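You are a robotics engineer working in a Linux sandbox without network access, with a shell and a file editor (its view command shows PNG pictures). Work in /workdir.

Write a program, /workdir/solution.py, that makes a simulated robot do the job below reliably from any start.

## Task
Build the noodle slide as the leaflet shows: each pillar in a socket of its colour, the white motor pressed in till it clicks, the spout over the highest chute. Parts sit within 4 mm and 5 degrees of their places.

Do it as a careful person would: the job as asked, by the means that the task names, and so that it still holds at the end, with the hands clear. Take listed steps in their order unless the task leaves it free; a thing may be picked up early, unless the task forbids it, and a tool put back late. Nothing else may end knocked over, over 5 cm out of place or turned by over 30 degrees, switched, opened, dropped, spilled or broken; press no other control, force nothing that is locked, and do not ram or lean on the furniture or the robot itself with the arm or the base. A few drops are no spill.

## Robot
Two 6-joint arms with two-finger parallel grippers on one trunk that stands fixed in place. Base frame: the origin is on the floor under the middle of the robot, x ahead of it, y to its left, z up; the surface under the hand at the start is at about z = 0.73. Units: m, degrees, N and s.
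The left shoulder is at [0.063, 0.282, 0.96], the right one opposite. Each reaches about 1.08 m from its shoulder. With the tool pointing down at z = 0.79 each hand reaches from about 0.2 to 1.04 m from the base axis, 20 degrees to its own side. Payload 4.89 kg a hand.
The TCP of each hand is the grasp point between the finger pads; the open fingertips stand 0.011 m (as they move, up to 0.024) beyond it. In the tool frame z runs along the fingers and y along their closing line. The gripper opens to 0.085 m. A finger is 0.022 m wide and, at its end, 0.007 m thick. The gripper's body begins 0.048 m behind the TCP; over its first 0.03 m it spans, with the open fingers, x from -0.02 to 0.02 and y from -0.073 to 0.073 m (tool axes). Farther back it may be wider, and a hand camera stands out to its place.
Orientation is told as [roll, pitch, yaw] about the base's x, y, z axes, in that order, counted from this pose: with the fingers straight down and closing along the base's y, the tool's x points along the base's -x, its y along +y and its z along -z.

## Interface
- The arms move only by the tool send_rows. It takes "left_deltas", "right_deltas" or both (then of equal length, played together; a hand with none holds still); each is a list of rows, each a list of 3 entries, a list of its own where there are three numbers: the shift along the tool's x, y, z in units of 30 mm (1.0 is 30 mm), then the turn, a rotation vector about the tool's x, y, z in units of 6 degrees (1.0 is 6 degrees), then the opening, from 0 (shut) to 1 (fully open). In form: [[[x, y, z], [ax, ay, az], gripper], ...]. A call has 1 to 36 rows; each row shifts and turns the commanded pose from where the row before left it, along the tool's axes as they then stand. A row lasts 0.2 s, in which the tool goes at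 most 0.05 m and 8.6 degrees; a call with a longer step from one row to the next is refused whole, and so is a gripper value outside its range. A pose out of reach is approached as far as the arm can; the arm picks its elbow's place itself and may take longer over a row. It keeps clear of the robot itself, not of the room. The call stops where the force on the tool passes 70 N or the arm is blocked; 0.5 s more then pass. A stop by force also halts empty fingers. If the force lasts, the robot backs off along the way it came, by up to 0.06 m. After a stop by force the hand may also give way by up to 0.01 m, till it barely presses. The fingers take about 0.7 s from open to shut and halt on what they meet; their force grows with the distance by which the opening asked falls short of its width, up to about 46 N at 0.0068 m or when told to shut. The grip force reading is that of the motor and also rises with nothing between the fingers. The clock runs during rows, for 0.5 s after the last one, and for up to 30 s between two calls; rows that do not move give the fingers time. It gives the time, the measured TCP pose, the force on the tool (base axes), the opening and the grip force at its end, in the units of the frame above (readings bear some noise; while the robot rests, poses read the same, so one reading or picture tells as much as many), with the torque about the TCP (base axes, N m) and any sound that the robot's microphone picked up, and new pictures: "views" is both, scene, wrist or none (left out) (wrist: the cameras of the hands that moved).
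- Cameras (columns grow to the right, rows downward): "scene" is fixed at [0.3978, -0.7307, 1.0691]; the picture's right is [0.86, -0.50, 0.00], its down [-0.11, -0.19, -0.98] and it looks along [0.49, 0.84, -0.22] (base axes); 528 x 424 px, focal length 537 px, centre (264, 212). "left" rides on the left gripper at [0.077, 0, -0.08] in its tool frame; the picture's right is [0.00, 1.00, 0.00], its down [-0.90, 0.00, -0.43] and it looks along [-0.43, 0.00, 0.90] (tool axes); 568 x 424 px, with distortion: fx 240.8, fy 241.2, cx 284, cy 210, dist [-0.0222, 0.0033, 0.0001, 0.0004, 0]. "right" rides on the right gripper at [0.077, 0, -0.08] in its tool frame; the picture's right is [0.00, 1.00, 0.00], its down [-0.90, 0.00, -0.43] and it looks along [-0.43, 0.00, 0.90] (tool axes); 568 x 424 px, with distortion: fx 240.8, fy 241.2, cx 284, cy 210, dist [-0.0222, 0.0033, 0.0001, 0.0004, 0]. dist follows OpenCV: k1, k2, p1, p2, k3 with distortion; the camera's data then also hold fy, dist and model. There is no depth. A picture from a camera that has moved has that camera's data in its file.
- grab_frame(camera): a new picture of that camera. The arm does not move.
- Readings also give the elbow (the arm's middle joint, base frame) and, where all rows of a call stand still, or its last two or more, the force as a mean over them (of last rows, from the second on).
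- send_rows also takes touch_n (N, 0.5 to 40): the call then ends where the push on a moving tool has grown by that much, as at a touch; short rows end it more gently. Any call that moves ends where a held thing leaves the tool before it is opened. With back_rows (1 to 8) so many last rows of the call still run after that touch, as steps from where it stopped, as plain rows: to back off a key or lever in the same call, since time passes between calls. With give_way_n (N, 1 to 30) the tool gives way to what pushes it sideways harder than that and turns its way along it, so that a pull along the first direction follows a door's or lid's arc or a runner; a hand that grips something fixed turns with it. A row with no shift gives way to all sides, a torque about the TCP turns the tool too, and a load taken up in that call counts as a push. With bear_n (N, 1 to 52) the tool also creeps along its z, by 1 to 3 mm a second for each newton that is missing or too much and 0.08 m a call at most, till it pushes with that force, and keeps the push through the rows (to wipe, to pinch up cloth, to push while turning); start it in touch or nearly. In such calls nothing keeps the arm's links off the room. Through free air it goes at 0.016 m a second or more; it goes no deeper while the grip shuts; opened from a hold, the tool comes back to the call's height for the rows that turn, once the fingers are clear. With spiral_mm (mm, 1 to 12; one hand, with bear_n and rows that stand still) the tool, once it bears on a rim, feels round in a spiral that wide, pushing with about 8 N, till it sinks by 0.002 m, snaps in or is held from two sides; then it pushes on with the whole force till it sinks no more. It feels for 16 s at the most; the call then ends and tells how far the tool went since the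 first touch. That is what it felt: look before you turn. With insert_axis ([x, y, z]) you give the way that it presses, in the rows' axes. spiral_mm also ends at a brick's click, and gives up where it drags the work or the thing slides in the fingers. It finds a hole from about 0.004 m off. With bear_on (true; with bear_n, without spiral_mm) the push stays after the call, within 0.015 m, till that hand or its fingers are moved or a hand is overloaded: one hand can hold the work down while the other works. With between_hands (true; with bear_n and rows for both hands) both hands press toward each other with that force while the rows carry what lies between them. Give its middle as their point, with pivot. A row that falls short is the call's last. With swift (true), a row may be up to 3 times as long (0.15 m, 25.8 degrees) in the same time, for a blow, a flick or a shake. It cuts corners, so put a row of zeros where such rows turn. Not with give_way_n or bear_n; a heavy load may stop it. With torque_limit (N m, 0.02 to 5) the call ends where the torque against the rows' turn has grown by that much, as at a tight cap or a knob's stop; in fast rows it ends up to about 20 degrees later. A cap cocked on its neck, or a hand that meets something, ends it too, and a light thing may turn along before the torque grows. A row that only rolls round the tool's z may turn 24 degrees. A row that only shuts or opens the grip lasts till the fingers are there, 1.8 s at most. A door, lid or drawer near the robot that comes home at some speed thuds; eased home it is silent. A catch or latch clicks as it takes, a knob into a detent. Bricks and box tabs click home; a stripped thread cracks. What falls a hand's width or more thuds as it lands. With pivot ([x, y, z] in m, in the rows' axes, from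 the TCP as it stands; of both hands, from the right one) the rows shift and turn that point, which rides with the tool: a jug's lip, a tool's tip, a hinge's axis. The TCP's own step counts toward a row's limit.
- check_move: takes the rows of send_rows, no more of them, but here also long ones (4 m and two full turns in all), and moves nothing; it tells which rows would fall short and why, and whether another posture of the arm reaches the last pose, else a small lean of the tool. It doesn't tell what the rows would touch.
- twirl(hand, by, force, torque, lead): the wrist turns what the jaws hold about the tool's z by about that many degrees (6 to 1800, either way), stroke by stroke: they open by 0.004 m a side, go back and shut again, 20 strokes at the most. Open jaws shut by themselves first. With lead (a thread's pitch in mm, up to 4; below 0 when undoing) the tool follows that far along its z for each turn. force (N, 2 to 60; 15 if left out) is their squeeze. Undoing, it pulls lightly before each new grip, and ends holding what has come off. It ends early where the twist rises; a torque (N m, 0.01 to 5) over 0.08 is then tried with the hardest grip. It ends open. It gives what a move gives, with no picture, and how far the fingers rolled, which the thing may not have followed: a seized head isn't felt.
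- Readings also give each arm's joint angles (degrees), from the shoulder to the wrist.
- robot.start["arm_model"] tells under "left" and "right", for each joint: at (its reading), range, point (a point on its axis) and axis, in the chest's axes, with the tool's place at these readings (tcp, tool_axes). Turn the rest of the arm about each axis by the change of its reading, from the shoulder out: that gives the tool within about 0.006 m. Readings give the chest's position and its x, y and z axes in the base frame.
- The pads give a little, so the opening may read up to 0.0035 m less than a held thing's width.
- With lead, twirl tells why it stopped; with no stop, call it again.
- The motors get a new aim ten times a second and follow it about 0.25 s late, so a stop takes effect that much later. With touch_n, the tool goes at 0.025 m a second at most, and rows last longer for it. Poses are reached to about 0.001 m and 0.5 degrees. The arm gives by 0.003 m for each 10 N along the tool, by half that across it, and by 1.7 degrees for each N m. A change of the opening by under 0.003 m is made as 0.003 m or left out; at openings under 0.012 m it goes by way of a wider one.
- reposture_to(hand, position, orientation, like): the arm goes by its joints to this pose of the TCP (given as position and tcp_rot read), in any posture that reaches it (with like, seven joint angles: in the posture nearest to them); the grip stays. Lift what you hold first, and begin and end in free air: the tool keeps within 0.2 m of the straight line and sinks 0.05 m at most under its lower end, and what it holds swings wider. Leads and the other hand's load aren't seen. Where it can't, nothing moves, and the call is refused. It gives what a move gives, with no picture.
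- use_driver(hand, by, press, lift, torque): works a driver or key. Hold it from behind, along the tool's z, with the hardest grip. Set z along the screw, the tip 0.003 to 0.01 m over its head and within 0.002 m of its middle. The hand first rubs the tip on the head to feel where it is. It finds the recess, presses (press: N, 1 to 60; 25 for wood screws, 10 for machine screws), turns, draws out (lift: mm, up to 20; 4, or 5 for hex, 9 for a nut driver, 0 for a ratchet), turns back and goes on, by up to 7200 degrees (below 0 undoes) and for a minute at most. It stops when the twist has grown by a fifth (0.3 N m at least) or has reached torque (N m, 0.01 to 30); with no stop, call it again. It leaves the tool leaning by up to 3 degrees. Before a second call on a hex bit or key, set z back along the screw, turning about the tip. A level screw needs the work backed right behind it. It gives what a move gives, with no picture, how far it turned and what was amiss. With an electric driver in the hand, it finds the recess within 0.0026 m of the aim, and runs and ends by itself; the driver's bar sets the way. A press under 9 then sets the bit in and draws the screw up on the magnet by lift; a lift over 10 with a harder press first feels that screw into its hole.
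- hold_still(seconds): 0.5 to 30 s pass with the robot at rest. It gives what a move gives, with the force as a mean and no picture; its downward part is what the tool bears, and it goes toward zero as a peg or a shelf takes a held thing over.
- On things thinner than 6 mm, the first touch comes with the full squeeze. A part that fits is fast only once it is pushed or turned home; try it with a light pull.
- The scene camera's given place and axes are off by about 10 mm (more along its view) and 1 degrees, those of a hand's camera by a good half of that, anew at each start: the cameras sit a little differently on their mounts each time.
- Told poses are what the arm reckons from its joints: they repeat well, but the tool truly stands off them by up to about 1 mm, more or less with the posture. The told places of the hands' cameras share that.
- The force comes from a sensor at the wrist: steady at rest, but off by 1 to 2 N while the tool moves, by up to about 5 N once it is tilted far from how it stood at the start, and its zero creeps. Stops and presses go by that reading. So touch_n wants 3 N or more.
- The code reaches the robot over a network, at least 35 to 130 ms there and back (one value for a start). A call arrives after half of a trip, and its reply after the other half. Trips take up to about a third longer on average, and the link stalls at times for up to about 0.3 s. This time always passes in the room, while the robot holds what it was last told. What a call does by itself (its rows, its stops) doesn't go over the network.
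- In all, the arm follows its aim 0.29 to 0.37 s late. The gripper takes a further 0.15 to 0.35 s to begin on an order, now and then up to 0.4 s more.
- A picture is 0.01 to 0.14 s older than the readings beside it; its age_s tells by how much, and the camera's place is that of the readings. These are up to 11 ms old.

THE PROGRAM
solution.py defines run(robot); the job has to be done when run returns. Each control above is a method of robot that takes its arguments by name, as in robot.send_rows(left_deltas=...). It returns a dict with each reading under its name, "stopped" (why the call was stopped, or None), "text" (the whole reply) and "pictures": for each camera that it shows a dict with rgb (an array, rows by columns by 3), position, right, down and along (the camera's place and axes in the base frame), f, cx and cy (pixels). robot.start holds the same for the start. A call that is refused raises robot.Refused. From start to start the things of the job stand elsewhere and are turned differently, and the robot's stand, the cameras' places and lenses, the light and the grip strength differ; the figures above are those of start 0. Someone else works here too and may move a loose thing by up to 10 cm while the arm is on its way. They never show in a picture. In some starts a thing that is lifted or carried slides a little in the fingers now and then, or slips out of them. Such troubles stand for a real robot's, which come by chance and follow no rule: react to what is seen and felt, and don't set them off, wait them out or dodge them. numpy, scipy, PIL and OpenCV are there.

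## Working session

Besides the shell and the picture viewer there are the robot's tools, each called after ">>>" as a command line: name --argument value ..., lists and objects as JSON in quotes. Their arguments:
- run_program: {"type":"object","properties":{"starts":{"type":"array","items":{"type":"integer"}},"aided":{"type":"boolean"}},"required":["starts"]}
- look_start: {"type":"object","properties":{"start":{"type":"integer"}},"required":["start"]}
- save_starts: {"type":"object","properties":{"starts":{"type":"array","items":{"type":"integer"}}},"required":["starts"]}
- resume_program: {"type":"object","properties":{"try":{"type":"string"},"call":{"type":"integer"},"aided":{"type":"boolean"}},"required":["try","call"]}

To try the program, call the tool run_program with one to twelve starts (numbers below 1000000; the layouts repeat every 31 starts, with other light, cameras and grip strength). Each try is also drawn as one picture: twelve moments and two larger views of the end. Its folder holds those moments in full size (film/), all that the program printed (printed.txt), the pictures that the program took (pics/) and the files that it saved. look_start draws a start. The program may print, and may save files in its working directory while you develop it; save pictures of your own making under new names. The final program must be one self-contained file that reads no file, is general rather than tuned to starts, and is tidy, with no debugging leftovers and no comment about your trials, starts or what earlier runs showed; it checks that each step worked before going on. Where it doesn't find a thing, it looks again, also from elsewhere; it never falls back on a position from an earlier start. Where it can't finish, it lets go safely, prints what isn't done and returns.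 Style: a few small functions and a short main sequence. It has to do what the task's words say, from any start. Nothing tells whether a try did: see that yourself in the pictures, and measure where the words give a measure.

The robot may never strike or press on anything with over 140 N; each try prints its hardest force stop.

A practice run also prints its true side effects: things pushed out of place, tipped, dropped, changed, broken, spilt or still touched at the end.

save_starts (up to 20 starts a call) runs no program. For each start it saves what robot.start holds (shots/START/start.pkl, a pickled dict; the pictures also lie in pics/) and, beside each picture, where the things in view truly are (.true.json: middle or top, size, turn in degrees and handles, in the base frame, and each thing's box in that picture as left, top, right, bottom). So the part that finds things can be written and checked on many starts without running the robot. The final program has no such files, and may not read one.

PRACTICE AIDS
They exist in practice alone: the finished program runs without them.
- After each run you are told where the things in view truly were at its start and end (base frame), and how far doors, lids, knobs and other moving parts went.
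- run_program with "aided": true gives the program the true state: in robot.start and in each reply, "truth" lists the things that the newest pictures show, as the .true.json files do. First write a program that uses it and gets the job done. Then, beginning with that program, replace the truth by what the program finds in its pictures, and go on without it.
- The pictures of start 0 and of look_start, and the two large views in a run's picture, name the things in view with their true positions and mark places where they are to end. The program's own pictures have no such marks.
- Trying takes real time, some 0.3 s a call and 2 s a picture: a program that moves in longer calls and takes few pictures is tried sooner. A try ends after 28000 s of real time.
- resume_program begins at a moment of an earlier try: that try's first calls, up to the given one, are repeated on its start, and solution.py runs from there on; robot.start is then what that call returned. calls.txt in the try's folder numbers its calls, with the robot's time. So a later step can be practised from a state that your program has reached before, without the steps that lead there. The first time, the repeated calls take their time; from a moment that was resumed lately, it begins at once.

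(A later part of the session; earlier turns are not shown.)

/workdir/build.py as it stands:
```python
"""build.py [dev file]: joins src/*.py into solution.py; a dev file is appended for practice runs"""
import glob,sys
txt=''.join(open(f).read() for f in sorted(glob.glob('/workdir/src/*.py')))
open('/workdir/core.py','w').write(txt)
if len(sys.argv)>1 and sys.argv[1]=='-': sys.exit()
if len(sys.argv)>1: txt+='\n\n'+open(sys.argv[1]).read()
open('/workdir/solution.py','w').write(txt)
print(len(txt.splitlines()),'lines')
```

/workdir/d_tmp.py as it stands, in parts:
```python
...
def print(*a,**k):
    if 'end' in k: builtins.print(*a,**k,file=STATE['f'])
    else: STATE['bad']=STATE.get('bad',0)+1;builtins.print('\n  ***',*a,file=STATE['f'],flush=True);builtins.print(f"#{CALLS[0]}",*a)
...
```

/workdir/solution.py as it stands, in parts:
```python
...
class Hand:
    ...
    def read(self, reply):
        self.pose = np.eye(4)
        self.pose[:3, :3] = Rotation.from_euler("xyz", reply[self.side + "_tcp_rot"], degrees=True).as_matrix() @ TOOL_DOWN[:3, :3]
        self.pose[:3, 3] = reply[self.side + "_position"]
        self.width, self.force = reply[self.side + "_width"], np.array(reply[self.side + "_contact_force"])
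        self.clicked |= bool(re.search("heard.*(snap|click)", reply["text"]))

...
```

>>> run_program --starts '[220,221,223,225,228,230,232,235,238,241]' --aided true

```text
start 220: the program ran to its end; ended at 1808 s after 769 calls; force stops 0; side effects: none; picture: runs/031_start220/film.png
truly, at the start (base frame, m): noodle slide tub middle [0.67, -0.039, 0.748], turned -93.0 degrees; blue-banded pillar middle [0.824, -0.265, 0.83], turned -90.0 degrees; blue-banded pillar middle [0.824, -0.445, 0.83], turned -90.0 degrees; bamboo chute middle [0.678, 0.297, 0.768], turned -88.0 degrees; white-banded pillar middle [0.748, -0.265, 0.807], turned -90.0 degrees; white-banded pillar middle [0.824, -0.385, 0.807], turned -90.0 degrees; bamboo chute middle [0.748, 0.299, 0.768], turned -88.0 degrees; yellow-banded pillar middle [0.672, -0.325, 0.783], turned -90.0 degrees; yellow-banded pillar middle [0.672, -0.445, 0.783], turned -90.0 degrees; bamboo chute middle [0.818, 0.301, 0.768], turned -88.0 degrees; red-banded pillar middle [0.876, -0.044, 0.755], turned -19.0 degrees; red-banded pillar middle [0.964, -0.44, 0.755], turned 128.0 degrees; bamboo chute middle [0.888, 0.303, 0.768], turned -88.0 degrees; riser pipe middle [0.748, -0.325, 0.798], turned -90.0 degrees; riser pipe middle [0.748, -0.445, 0.798], turned -90.0 degrees; noodle basket middle [0.551, 0.182, 0.75], turned 128.0 degrees
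truly, at the end (base frame, m): noodle slide tub middle [0.67, -0.04, 0.748], turned -93.0 degrees; blue-banded pillar middle [0.752, -0.114, 0.837], turned -63.0 degrees; blue-banded pillar middle [0.755, -0.044, 0.837], turned -49.0 degrees; bamboo chute middle [0.755, -0.061, 0.95], turned -93.0 degrees; white-banded pillar middle [0.695, -0.156, 0.814], turned -63.0 degrees; white-banded pillar middle [0.624, -0.152, 0.814], turned -49.0 degrees; bamboo chute middle [0.678, -0.156, 0.903], turned 177.0 degrees; yellow-banded pillar middle [0.586, -0.025, 0.79], turned -3.0 degrees; yellow-banded pillar middle [0.582, -0.095, 0.79], turned -48.0 degrees; bamboo chute middle [0.583, -0.079, 0.856], turned 87.0 degrees; red-banded pillar middle [0.713, 0.013, 0.767], turned -20.0 degrees; red-banded pillar middle [0.643, 0.017, 0.767], turned -38.0 degrees; bamboo chute middle [0.66, 0.016, 0.809], turned -3.0 degrees; riser pipe middle [0.761, 0.074, 0.931], turned 26.0 degrees; riser pipe middle [0.761, 0.074, 0.831], turned -124.0 degrees; noodle basket middle [0.766, 0.011, 0.762], turned 109.0 degrees
#74 motor: dropped
#176 red pillar: dropped
#530 riser: dropped
#769 cpu 281 real 2532 MB 246

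start 221: the program ran to its end; ended at 1132 s after 485 calls; force stops 0; side effects: none; picture: runs/031_start221/film.png
truly, at the start (base frame, m): noodle slide tub middle [0.845, 0.115, 0.748], turned -90.0 degrees; blue-banded pillar middle [0.963, -0.111, 0.83], turned -92.0 degrees; blue-banded pillar middle [0.957, -0.291, 0.83], turned -92.0 degrees; bamboo chute middle [0.77, 0.435, 0.768], turned -90.0 degrees; white-banded pillar middle [0.887, -0.109, 0.807], turned -92.0 degrees; white-banded pillar middle [0.959, -0.231, 0.807], turned -92.0 degrees; bamboo chute middle [0.84, 0.435, 0.768], turned -90.0 degrees; yellow-banded pillar middle [0.809, -0.167, 0.783], turned -92.0 degrees; yellow-banded pillar middle [0.805, -0.287, 0.783], turned -92.0 degrees; bamboo chute middle [0.91, 0.435, 0.768], turned -90.0 degrees; red-banded pillar middle [0.881, -0.431, 0.755], turned 70.0 degrees; red-banded pillar middle [0.657, -0.197, 0.755], turned 132.0 degrees; bamboo chute middle [0.98, 0.436, 0.768], turned -90.0 degrees; riser pipe middle [0.885, -0.169, 0.798], turned -92.0 degrees; riser pipe middle [0.881, -0.289, 0.798], turned -92.0 degrees; noodle basket middle [0.656, 0.38, 0.75], turned -38.0 degrees
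truly, at the end (base frame, m): noodle slide tub middle [0.845, 0.115, 0.748], turned -90.0 degrees; blue-banded pillar middle [0.931, 0.046, 0.837], turned -142.0 degrees; blue-banded pillar middle [0.93, 0.116, 0.837], turned -92.0 degrees; bamboo chute middle [0.894, 0.373, 0.766], turned -104.0 degrees; white-banded pillar middle [0.876, 0.0, 0.814], turned -76.0 degrees; white-banded pillar middle [0.806, 0.001, 0.814], turned -136.0 degrees; bamboo chute middle [0.859, 0.0, 0.903], turned 180.0 degrees; yellow-banded pillar middle [0.761, 0.125, 0.79], turned -16.0 degrees; yellow-banded pillar middle [0.761, 0.055, 0.79], turned -62.0 degrees; bamboo chute middle [0.761, 0.072, 0.856], turned 90.0 degrees; red-banded pillar middle [0.815, 0.171, 0.767], turned 110.0 degrees; bamboo chute middle [0.832, 0.171, 0.809], turned 0.0 degrees; riser pipe middle [0.885, -0.169, 0.798], turned -92.0 degrees; riser pipe middle [0.881, -0.289, 0.798], turned -92.0 degrees; noodle basket middle [0.938, 0.171, 0.762], turned -23.0 degrees; water spout middle [0.734, -0.132, 0.766], turned -92.0 degrees
#127 red pillar: dropped
#372 blue pillar: the left hand did not arrive: out of reach
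#375 blue pillar: the left hand did not arrive: out of reach
#457 chute: dropped
#484 chute: no grip reaches both the part and its seat
#484 chute: no grip reaches both the part and its seat
#484 chute: no grip reaches both the part and its seat
#484 chute: no grip reaches both the part and its seat
#484 chute: no grip reaches both the part and its seat
#484 chute: no grip reaches both the part and its seat
#484 chute: no grip reaches both the part and its seat
#484 Stopped, as the chute could not be placed. Not built in: chute, riser, riser, spout, black pillar, dish.
#485 enough
#485 cpu 270 real 1735 MB 275

start 223: the program ran to its end; ended at 1264 s after 533 calls; force stops 0; side effects: none; picture: runs/031_start223/film.png
truly, at the start (base frame, m): noodle slide tub middle [0.676, 0.037, 0.748], turned -95.0 degrees; blue-banded pillar middle [0.76, -0.195, 0.83], turned -84.0 degrees; blue-banded pillar middle [0.778, -0.374, 0.83], turned -84.0 degrees; bamboo chute middle [0.609, 0.344, 0.768], turned -78.0 degrees; white-banded pillar middle [0.684, -0.202, 0.807], turned -84.0 degrees; white-banded pillar middle [0.772, -0.314, 0.807], turned -84.0 degrees; bamboo chute middle [0.677, 0.359, 0.768], turned -78.0 degrees; yellow-banded pillar middle [0.615, -0.27, 0.783], turned -84.0 degrees; yellow-banded pillar middle [0.627, -0.389, 0.783], turned -84.0 degrees; bamboo chute middle [0.746, 0.373, 0.768], turned -78.0 degrees; red-banded pillar middle [0.47, 0.058, 0.755], turned 11.0 degrees; red-banded pillar middle [0.474, -0.353, 0.755], turned -172.0 degrees; bamboo chute middle [0.814, 0.388, 0.768], turned -78.0 degrees; riser pipe middle [0.691, -0.262, 0.798], turned -84.0 degrees; riser pipe middle [0.703, -0.382, 0.798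], turned -84.0 degrees; noodle basket middle [0.518, 0.268, 0.75], turned -100.0 degrees
truly, at the end (base frame, m): noodle slide tub middle [0.676, 0.037, 0.748], turned -95.0 degrees; blue-banded pillar middle [0.76, 0.03, 0.837], turned -14.0 degrees; blue-banded pillar middle [0.755, -0.039, 0.837], turned 15.0 degrees; bamboo chute middle [0.759, 0.015, 0.95], turned -94.0 degrees; white-banded pillar middle [0.697, -0.08, 0.814], turned -43.0 degrees; white-banded pillar middle [0.627, -0.074, 0.814], turned 31.0 degrees; bamboo chute middle [0.68, -0.078, 0.903], turned 176.0 degrees; yellow-banded pillar middle [0.586, -0.016, 0.79], turned -60.0 degrees; yellow-banded pillar middle [0.592, 0.054, 0.79], turned 16.0 degrees; bamboo chute middle [0.588, 0.001, 0.856], turned 85.0 degrees; red-banded pillar middle [0.72, 0.089, 0.767], turned 66.0 degrees; red-banded pillar middle [0.65, 0.095, 0.767], turned -132.0 degrees; bamboo chute middle [0.667, 0.094, 0.809], turned -5.0 degrees; riser pipe middle [0.658, -0.064, 0.764], turned -158.0 degrees; riser pipe middle [0.77, 0.149, 0.831], turned -116.0 degrees; noodle basket middle [0.773, 0.086, 0.762], turned -120.0 degrees
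#76 motor: dropped
#182 red pillar: dropped
#504 riser: dropped
#531 riser: no grip reaches both the part and its seat
#531 riser: no grip reaches both the part and its seat
#531 riser: no grip reaches both the part and its seat
#531 riser: no grip reaches both the part and its seat
#531 riser: no grip reaches both the part and its seat
#531 riser: no grip reaches both the part and its seat
#531 riser: no grip reaches both the part and its seat
#531 Stopped, as the riser could not be placed. Not built in: riser, spout, black pillar, dish.
#533 cpu 252 real 1835 MB 229

start 225: the program ran to its end; ended at 1653 s after 683 calls; force stops 0; side effects: none; picture: runs/031_start225/film.png
truly, at the start (base frame, m): noodle slide tub middle [0.745, 0.017, 0.748], turned -74.0 degrees; blue-banded pillar middle [0.859, -0.22, 0.83], turned -86.0 degrees; blue-banded pillar middle [0.872, -0.399, 0.83], turned -86.0 degrees; bamboo chute middle [0.711, 0.336, 0.768], turned -89.0 degrees; white-banded pillar middle [0.783, -0.225, 0.807], turned -86.0 degrees; white-banded pillar middle [0.868, -0.34, 0.807], turned -86.0 degrees; bamboo chute middle [0.781, 0.337, 0.768], turned -89.0 degrees; yellow-banded pillar middle [0.712, -0.291, 0.783], turned -86.0 degrees; yellow-banded pillar middle [0.721, -0.41, 0.783], turned -86.0 degrees; bamboo chute middle [0.851, 0.339, 0.768], turned -89.0 degrees; red-banded pillar middle [0.569, -0.216, 0.755], turned 84.0 degrees; red-banded pillar middle [0.943, -0.344, 0.755], turned -76.0 degrees; bamboo chute middle [0.921, 0.34, 0.768], turned -89.0 degrees; riser pipe middle [0.788, -0.285, 0.798], turned -86.0 degrees; riser pipe middle [0.796, -0.405, 0.798], turned -86.0 degrees; noodle basket middle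 [0.636, 0.262, 0.75], turned -88.0 degrees
truly, at the end (base frame, m): noodle slide tub middle [0.745, 0.017, 0.748], turned -74.0 degrees; blue-banded pillar middle [0.827, 0.04, 0.837], turned -56.0 degrees; blue-banded pillar middle [0.846, -0.027, 0.837], turned -138.0 degrees; bamboo chute middle [0.832, 0.024, 0.95], turned -74.0 degrees; white-banded pillar middle [0.805, -0.086, 0.814], turned -40.0 degrees; white-banded pillar middle [0.738, -0.105, 0.814], turned 64.0 degrees; bamboo chute middle [0.79, -0.089, 0.903], turned -164.0 degrees; yellow-banded pillar middle [0.679, -0.064, 0.79], turned -41.0 degrees; yellow-banded pillar middle [0.66, 0.003, 0.79], turned 35.0 degrees; bamboo chute middle [0.675, -0.048, 0.856], turned 106.0 degrees; red-banded pillar middle [0.769, 0.081, 0.767], turned -15.0 degrees; red-banded pillar middle [0.701, 0.062, 0.767], turned 91.0 degrees; bamboo chute middle [0.717, 0.067, 0.809], turned 16.0 degrees; riser pipe middle [0.794, 0.154, 0.931], turned -84.0 degrees; riser pipe middle [0.794, 0.154, 0.831], turned -84.0 degrees; noodle basket middle [0.819, 0.096, 0.762], turned -43.0 degrees
#130 red pillar: dropped
#299 chute: dropped
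#446 blue pillar: dropped
#683 cpu 333 real 2383 MB 298

start 228: the program ran to its end; ended at 1038 s after 446 calls; force stops 0; side effects: none; picture: runs/031_start228/film.png
truly, at the start (base frame, m): noodle slide tub middle [0.71, 0.075, 0.748], turned -90.0 degrees; blue-banded pillar middle [0.832, -0.143, 0.83], turned -87.0 degrees; blue-banded pillar middle [0.842, -0.323, 0.83], turned -87.0 degrees; bamboo chute middle [0.667, 0.372, 0.768], turned -77.0 degrees; white-banded pillar middle [0.756, -0.147, 0.807], turned -87.0 degrees; white-banded pillar middle [0.839, -0.263, 0.807], turned -87.0 degrees; bamboo chute middle [0.735, 0.388, 0.768], turned -77.0 degrees; yellow-banded pillar middle [0.684, -0.211, 0.783], turned -87.0 degrees; yellow-banded pillar middle [0.69, -0.331, 0.783], turned -87.0 degrees; bamboo chute middle [0.804, 0.403, 0.768], turned -77.0 degrees; red-banded pillar middle [0.581, -0.415, 0.755], turned 165.0 degrees; red-banded pillar middle [0.662, -0.4, 0.755], turned -158.0 degrees; bamboo chute middle [0.872, 0.419, 0.768], turned -77.0 degrees; riser pipe middle [0.76, -0.207, 0.798], turned -87.0 degrees; riser pipe middle [0.766, -0.327, 0.798], turned -87.0 degrees; noodle basket middle [0.561, 0.299, 0.75], turned -83.0 degrees
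truly, at the end (base frame, m): noodle slide tub middle [0.71, 0.076, 0.748], turned -90.0 degrees; blue-banded pillar middle [0.712, 0.083, 0.754], turned -116.0 degrees; blue-banded pillar middle [0.795, 0.006, 0.837], turned 4.0 degrees; bamboo chute middle [0.667, 0.372, 0.768], turned -77.0 degrees; white-banded pillar middle [0.741, -0.039, 0.814], turned -115.0 degrees; white-banded pillar middle [0.67, -0.039, 0.814], turned 54.0 degrees; bamboo chute middle [0.724, -0.039, 0.903], turned -180.0 degrees; yellow-banded pillar middle [0.625, 0.016, 0.79], turned -143.0 degrees; yellow-banded pillar middle [0.626, 0.086, 0.79], turned 4.0 degrees; bamboo chute middle [0.625, 0.032, 0.856], turned 90.0 degrees; red-banded pillar middle [0.75, 0.13, 0.767], turned -166.0 degrees; red-banded pillar middle [0.68, 0.13, 0.767], turned -143.0 degrees; bamboo chute middle [0.696, 0.13, 0.809], turned 0.0 degrees; riser pipe middle [0.76, -0.207, 0.798], turned -87.0 degrees; riser pipe middle [0.766, -0.327, 0.798], turned -87.0 degrees; noodle basket middle [0.803, 0.13, 0.762], turned -53.0 degrees
#191 yellow pillar: dropped
#226 yellow pillar: the fingers met something
#417 blue pillar: the right hand did not arrive: stopped in row 32 (right hand): the held thing left the tool; the commanded pose is now the measured one
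#445 blue pillar: no grip reaches both the part and its seat
#445 blue pillar: no grip reaches both the part and its seat
#445 blue pillar: no grip reaches both the part and its seat
#445 blue pillar: no grip reaches both the part and its seat
#445 blue pillar: no grip reaches both the part and its seat
#445 blue pillar: no grip reaches both the part and its seat
#445 blue pillar: no grip reaches both the part and its seat
#445 Stopped, as the blue pillar could not be placed. Not built in: blue pillar, chute, riser, riser, spout, black pillar, dish.
#446 enough
#446 cpu 215 real 1490 MB 299

start 230: the program ran to its end; ended at 1647 s after 691 calls; force stops 0; side effects: none; picture: runs/031_start230/film.png
truly, at the start (base frame, m): noodle slide tub middle [0.702, -0.007, 0.748], turned -93.0 degrees; blue-banded pillar middle [0.874, -0.215, 0.83], turned -90.0 degrees; blue-banded pillar middle [0.874, -0.395, 0.83], turned -90.0 degrees; bamboo chute middle [0.756, 0.507, 0.761], turned 156.0 degrees; white-banded pillar middle [0.798, -0.215, 0.807], turned -90.0 degrees; white-banded pillar middle [0.874, -0.335, 0.807], turned -90.0 degrees; bamboo chute middle [0.773, 0.28, 0.768], turned -90.0 degrees; yellow-banded pillar middle [0.722, -0.275, 0.783], turned -90.0 degrees; yellow-banded pillar middle [0.722, -0.395, 0.783], turned -90.0 degrees; bamboo chute middle [0.843, 0.28, 0.768], turned -90.0 degrees; red-banded pillar middle [0.912, 0.06, 0.755], turned -74.0 degrees; red-banded pillar middle [0.959, -0.094, 0.755], turned -141.0 degrees; bamboo chute middle [0.913, 0.279, 0.768], turned -90.0 degrees; riser pipe middle [0.798, -0.275, 0.798], turned -90.0 degrees; riser pipe middle [0.798, -0.395, 0.798], turned -90.0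 degrees; noodle basket middle [0.602, 0.21, 0.75], turned 79.0 degrees
truly, at the end (base frame, m): noodle slide tub middle [0.702, -0.007, 0.748], turned -93.0 degrees; blue-banded pillar middle [0.787, -0.011, 0.837], turned -3.0 degrees; blue-banded pillar middle [0.784, -0.082, 0.837], turned 76.0 degrees; bamboo chute middle [0.787, -0.028, 0.95], turned -93.0 degrees; white-banded pillar middle [0.726, -0.124, 0.814], turned -77.0 degrees; white-banded pillar middle [0.656, -0.121, 0.814], turned -44.0 degrees; bamboo chute middle [0.691, 0.049, 0.809], turned -3.0 degrees; yellow-banded pillar middle [0.617, 0.006, 0.79], turned -4.0 degrees; yellow-banded pillar middle [0.614, -0.063, 0.79], turned -48.0 degrees; bamboo chute middle [0.709, -0.123, 0.903], turned 177.0 degrees; red-banded pillar middle [0.744, 0.046, 0.767], turned -76.0 degrees; red-banded pillar middle [0.674, 0.05, 0.767], turned -85.0 degrees; bamboo chute middle [0.615, -0.047, 0.856], turned 87.0 degrees; riser pipe middle [0.792, 0.107, 0.931], turned -2.0 degrees; riser pipe middle [0.792, 0.107, 0.831], turned 136.0 degrees; noodle basket middle [0.797, 0.044, 0.762], turned 61.0 degrees
#75 motor: dropped
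#289 white pillar: dropped
#493 riser: dropped
#691 cpu 337 real 2434 MB 275

start 232: the program ran to its end; ended at 949 s after 327 calls; force stops 0; side effects: none; picture: runs/031_start232/film.png
truly, at the start (base frame, m): noodle slide tub middle [0.67, 0.11, 0.748], turned -90.0 degrees; blue-banded pillar middle [0.774, -0.115, 0.83], turned -90.0 degrees; blue-banded pillar middle [0.774, -0.295, 0.83], turned -90.0 degrees; bamboo chute middle [0.611, 0.438, 0.768], turned -85.0 degrees; white-banded pillar middle [0.698, -0.115, 0.807], turned -90.0 degrees; white-banded pillar middle [0.774, -0.235, 0.807], turned -90.0 degrees; bamboo chute middle [0.681, 0.444, 0.768], turned -85.0 degrees; yellow-banded pillar middle [0.622, -0.175, 0.783], turned -90.0 degrees; yellow-banded pillar middle [0.622, -0.295, 0.783], turned -90.0 degrees; bamboo chute middle [0.751, 0.45, 0.768], turned -85.0 degrees; red-banded pillar middle [0.881, 0.08, 0.755], turned 22.0 degrees; red-banded pillar middle [0.877, -0.226, 0.755], turned 103.0 degrees; bamboo chute middle [0.821, 0.456, 0.768], turned -85.0 degrees; riser pipe middle [0.698, -0.175, 0.798], turned -90.0 degrees; riser pipe middle [0.698, -0.295, 0.798], turned -90.0 degrees; noodle basket middle [0.52, 0.323, 0.75], turned -126.0 degrees
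truly, at the end (base frame, m): noodle slide tub middle [0.67, 0.11, 0.748], turned -90.0 degrees; blue-banded pillar middle [0.774, -0.115, 0.83], turned -90.0 degrees; blue-banded pillar middle [0.774, -0.295, 0.83], turned -90.0 degrees; bamboo chute middle [0.611, 0.438, 0.768], turned -85.0 degrees; white-banded pillar middle [0.698, -0.115, 0.807], turned -90.0 degrees; white-banded pillar middle [0.774, -0.235, 0.807], turned -90.0 degrees; bamboo chute middle [0.681, 0.444, 0.768], turned -85.0 degrees; yellow-banded pillar middle [0.622, -0.175, 0.783], turned -90.0 degrees; yellow-banded pillar middle [0.622, -0.295, 0.783], turned -90.0 degrees; bamboo chute middle [0.751, 0.45, 0.768], turned -85.0 degrees; red-banded pillar middle [0.881, 0.08, 0.755], turned 22.0 degrees; red-banded pillar middle [0.877, -0.226, 0.755], turned 103.0 degrees; bamboo chute middle [0.821, 0.456, 0.768], turned -85.0 degrees; riser pipe middle [0.698, -0.175, 0.798], turned -90.0 degrees; riser pipe middle [0.698, -0.295, 0.798], turned -90.0 degrees; noodle basket middle [0.589, 0.219, 0.769], turned 153.0 degrees
#57 basket: dropped
#94 basket: it is not where it was
#130 basket: it is not where it was
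#171 basket: it is not where it was
#210 basket: the fingers did not close on it
#248 basket: the fingers did not close on it
#287 basket: the fingers did not close on it
#326 basket: the fingers did not close on it
#326 Stopped, as the basket could not be placed. Not built in: basket, motor, red pillar, red pillar, chute, yellow pillar, yellow pillar, chute, white pillar, white pillar, chute, blue pillar, blue pillar, chute, riser, riser, spout, black pillar, dish.
#327 enough
#327 cpu 301 real 1355 MB 229

start 235: the program ran to its end; ended at 813 s after 279 calls; force stops 0; side effects: none; picture: runs/031_start235/film.png
truly, at the start (base frame, m): noodle slide tub middle [0.67, 0.16, 0.748], turned -90.0 degrees; blue-banded pillar middle [0.82, -0.121, 0.83], turned -102.0 degrees; blue-banded pillar middle [0.781, -0.297, 0.83], turned -102.0 degrees; bamboo chute middle [0.622, 0.464, 0.768], turned -93.0 degrees; white-banded pillar middle [0.745, -0.105, 0.807], turned -102.0 degrees; white-banded pillar middle [0.794, -0.238, 0.807], turned -102.0 degrees; bamboo chute middle [0.691, 0.46, 0.768], turned -93.0 degrees; yellow-banded pillar middle [0.658, -0.147, 0.783], turned -102.0 degrees; yellow-banded pillar middle [0.632, -0.264, 0.783], turned -102.0 degrees; bamboo chute middle [0.761, 0.456, 0.768], turned -93.0 degrees; red-banded pillar middle [0.886, -0.109, 0.755], turned 107.0 degrees; red-banded pillar middle [0.636, -0.027, 0.755], turned 176.0 degrees; bamboo chute middle [0.831, 0.452, 0.768], turned -93.0 degrees; riser pipe middle [0.733, -0.163, 0.798], turned -102.0 degrees; riser pipe middle [0.707, -0.281, 0.798], turned -102.0 degrees; noodle basket middle [0.516, 0.393, 0.75], turned 73.0 degrees
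truly, at the end (base frame, m): noodle slide tub middle [0.67, 0.16, 0.748], turned -90.0 degrees; blue-banded pillar middle [0.82, -0.121, 0.83], turned -102.0 degrees; blue-banded pillar middle [0.781, -0.297, 0.83], turned -102.0 degrees; bamboo chute middle [0.622, 0.464, 0.768], turned -93.0 degrees; white-banded pillar middle [0.745, -0.105, 0.807], turned -102.0 degrees; white-banded pillar middle [0.794, -0.238, 0.807], turned -102.0 degrees; bamboo chute middle [0.691, 0.46, 0.768], turned -93.0 degrees; yellow-banded pillar middle [0.658, -0.147, 0.783], turned -102.0 degrees; yellow-banded pillar middle [0.632, -0.264, 0.783], turned -102.0 degrees; bamboo chute middle [0.761, 0.456, 0.768], turned -93.0 degrees; red-banded pillar middle [0.64, 0.215, 0.767], turned -176.0 degrees; red-banded pillar middle [0.662, 0.039, 0.754], turned 18.0 degrees; bamboo chute middle [0.831, 0.452, 0.768], turned -93.0 degrees; riser pipe middle [0.733, -0.163, 0.798], turned -102.0 degrees; riser pipe middle [0.707, -0.281, 0.798], turned -102.0 degrees; noodle basket middle [0.764, 0.215, 0.762], turned 87.0 degrees
#55 basket: dropped
#136 motor: dropped
#245 red pillar: dropped
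#277 red pillar: no grip reaches both the part and its seat
#277 red pillar: no grip reaches both the part and its seat
#277 red pillar: no grip reaches both the part and its seat
#277 red pillar: no grip reaches both the part and its seat
#277 red pillar: no grip reaches both the part and its seat
#277 red pillar: no grip reaches both the part and its seat
#277 red pillar: no grip reaches both the part and its seat
#277 Stopped, as the red pillar could not be placed. Not built in: red pillar, chute, yellow pillar, yellow pillar, chute, white pillar, white pillar, chute, blue pillar, blue pillar, chute, riser, riser, spout, black pillar, dish.
#279 cpu 348 real 1306 MB 333

start 238: the program ran to its end; ended at 1449 s after 578 calls; force stops 0; side effects: none; picture: runs/031_start238/film.png
truly, at the start (base frame, m): noodle slide tub middle [0.704, 0.018, 0.748], turned 80.0 degrees; blue-banded pillar middle [0.824, -0.215, 0.83], turned -90.0 degrees; blue-banded pillar middle [0.824, -0.395, 0.83], turned -90.0 degrees; bamboo chute middle [0.66, 0.316, 0.768], turned -91.0 degrees; white-banded pillar middle [0.748, -0.215, 0.807], turned -90.0 degrees; white-banded pillar middle [0.824, -0.335, 0.807], turned -90.0 degrees; bamboo chute middle [0.73, 0.315, 0.768], turned -91.0 degrees; yellow-banded pillar middle [0.672, -0.275, 0.783], turned -90.0 degrees; yellow-banded pillar middle [0.672, -0.395, 0.783], turned -90.0 degrees; bamboo chute middle [0.8, 0.314, 0.768], turned -91.0 degrees; red-banded pillar middle [0.904, -0.377, 0.755], turned 45.0 degrees; red-banded pillar middle [0.849, -0.467, 0.755], turned 84.0 degrees; bamboo chute middle [0.87, 0.312, 0.768], turned -91.0 degrees; riser pipe middle [0.748, -0.275, 0.798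], turned -90.0 degrees; riser pipe middle [0.748, -0.395, 0.798], turned -90.0 degrees; noodle basket middle [0.567, 0.287, 0.75], turned 21.0 degrees
truly, at the end (base frame, m): noodle slide tub middle [0.704, 0.018, 0.748], turned 80.0 degrees; blue-banded pillar middle [0.633, 0.102, 0.837], turned 20.0 degrees; blue-banded pillar middle [0.621, 0.033, 0.837], turned -41.0 degrees; bamboo chute middle [0.623, 0.05, 0.95], turned 80.0 degrees; white-banded pillar middle [0.695, 0.141, 0.815], turned -93.0 degrees; white-banded pillar middle [0.764, 0.128, 0.814], turned -145.0 degrees; bamboo chute middle [0.713, 0.145, 0.904], turned -12.0 degrees; yellow-banded pillar middle [0.786, -0.006, 0.791], turned -144.0 degrees; yellow-banded pillar middle [0.798, 0.062, 0.791], turned -41.0 degrees; bamboo chute middle [0.796, 0.047, 0.857], turned -101.0 degrees; red-banded pillar middle [0.724, -0.041, 0.767], turned 124.0 degrees; red-banded pillar middle [0.655, -0.028, 0.767], turned 108.0 degrees; bamboo chute middle [0.709, -0.031, 0.811], turned 169.0 degrees; riser pipe middle [0.6, -0.083, 0.931], turned -71.0 degrees; riser pipe middle [0.6, -0.083, 0.831], turned -40.0 degrees; noodle basket middle [0.603, -0.018, 0.762], turned -3.0 degrees
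#250 white pillar: dropped
#252 white pillar: it has shifted
#438 spout: dropped
#514 black pillar: dropped
#576 Stopped, as the black pillar could not be placed. Not built in: black pillar, dish.
#578 cpu 268 real 2040 MB 397

start 241: the program ran to its end; ended at 1805 s after 761 calls; force stops 0; side effects: none; picture: runs/031_start241/film.png
truly, at the start (base frame, m): noodle slide tub middle [0.639, 0.014, 0.748], turned -89.0 degrees; blue-banded pillar middle [0.774, -0.215, 0.83], turned -90.0 degrees; blue-banded pillar middle [0.774, -0.395, 0.83], turned -90.0 degrees; bamboo chute middle [0.586, 0.372, 0.768], turned -97.0 degrees; white-banded pillar middle [0.698, -0.215, 0.807], turned -90.0 degrees; white-banded pillar middle [0.774, -0.335, 0.807], turned -90.0 degrees; bamboo chute middle [0.656, 0.363, 0.768], turned -97.0 degrees; yellow-banded pillar middle [0.622, -0.275, 0.783], turned -90.0 degrees; yellow-banded pillar middle [0.622, -0.395, 0.783], turned -90.0 degrees; bamboo chute middle [0.725, 0.355, 0.768], turned -97.0 degrees; red-banded pillar middle [0.6, -0.175, 0.755], turned 103.0 degrees; red-banded pillar middle [0.48, -0.232, 0.755], turned 2.0 degrees; bamboo chute middle [0.795, 0.346, 0.768], turned -97.0 degrees; riser pipe middle [0.698, -0.275, 0.798], turned -90.0 degrees; riser pipe middle [0.698, -0.395, 0.798], turned -90.0 degrees; noodle basket middle [0.496, 0.276, 0.75], turned 116.0 degrees
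truly, at the end (base frame, m): noodle slide tub middle [0.639, 0.014, 0.748], turned -89.0 degrees; blue-banded pillar middle [0.724, 0.015, 0.837], turned -104.0 degrees; blue-banded pillar middle [0.726, -0.055, 0.837], turned 16.0 degrees; bamboo chute middle [0.725, -0.001, 0.95], turned -89.0 degrees; white-banded pillar middle [0.671, -0.101, 0.814], turned -87.0 degrees; white-banded pillar middle [0.601, -0.102, 0.814], turned -43.0 degrees; bamboo chute middle [0.654, -0.101, 0.903], turned -179.0 degrees; yellow-banded pillar middle [0.555, -0.047, 0.79], turned -59.0 degrees; yellow-banded pillar middle [0.554, 0.023, 0.79], turned 16.0 degrees; bamboo chute middle [0.555, -0.03, 0.856], turned 90.0 degrees; red-banded pillar middle [0.608, 0.069, 0.767], turned -126.0 degrees; red-banded pillar middle [0.679, 0.069, 0.767], turned 34.0 degrees; bamboo chute middle [0.625, 0.069, 0.809], turned 1.0 degrees; riser pipe middle [0.723, 0.133, 0.931], turned -44.0 degrees; riser pipe middle [0.723, 0.133, 0.831], turned -122.0 degrees; noodle basket middle [0.732, 0.07, 0.762], turned 109.0 degrees
#54 basket: dropped
#163 red pillar: dropped
#208 red pillar: the right hand did not arrive: stopped in row 17 (right hand): the held thing left the tool; the commanded pose is now the measured one
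#432 chute: dropped
#487 chute: it does not sit right
#761 cpu 528 real 2754 MB 277
```

```bash
cd /workdir && python build.py && cp solution.py keep_032_clean.py && python - <<'E'
import ast,re,collections
s=open('solution.py').read();t=ast.parse(s)
defs=[n.name for n in ast.walk(t) if isinstance(n,(ast.FunctionDef,ast.ClassDef))]+[x.id for n in t.body if isinstance(n,ast.Assign) for tg in n.targets for x in ast.walk(tg) if isinstance(x,ast.Name)]
print([d for d in set(defs) if len(re.findall(r'\b'+d+r'\b',s))<2]);print(max(map(len,s.splitlines())),re.findall(r'open\(|pickle|truth|print\(.*',s))
E
```

```text
1831 lines
['run']
149 ['print(f"{part.name}: {trouble}")', 'print(f"The {hand.side} hand is not clear: {trouble}.")', 'print(f"Stopped, as {trouble}. Not built in: {\', \'.join(part.name for part, _ in unbuilt(site, steps))}.")']
```

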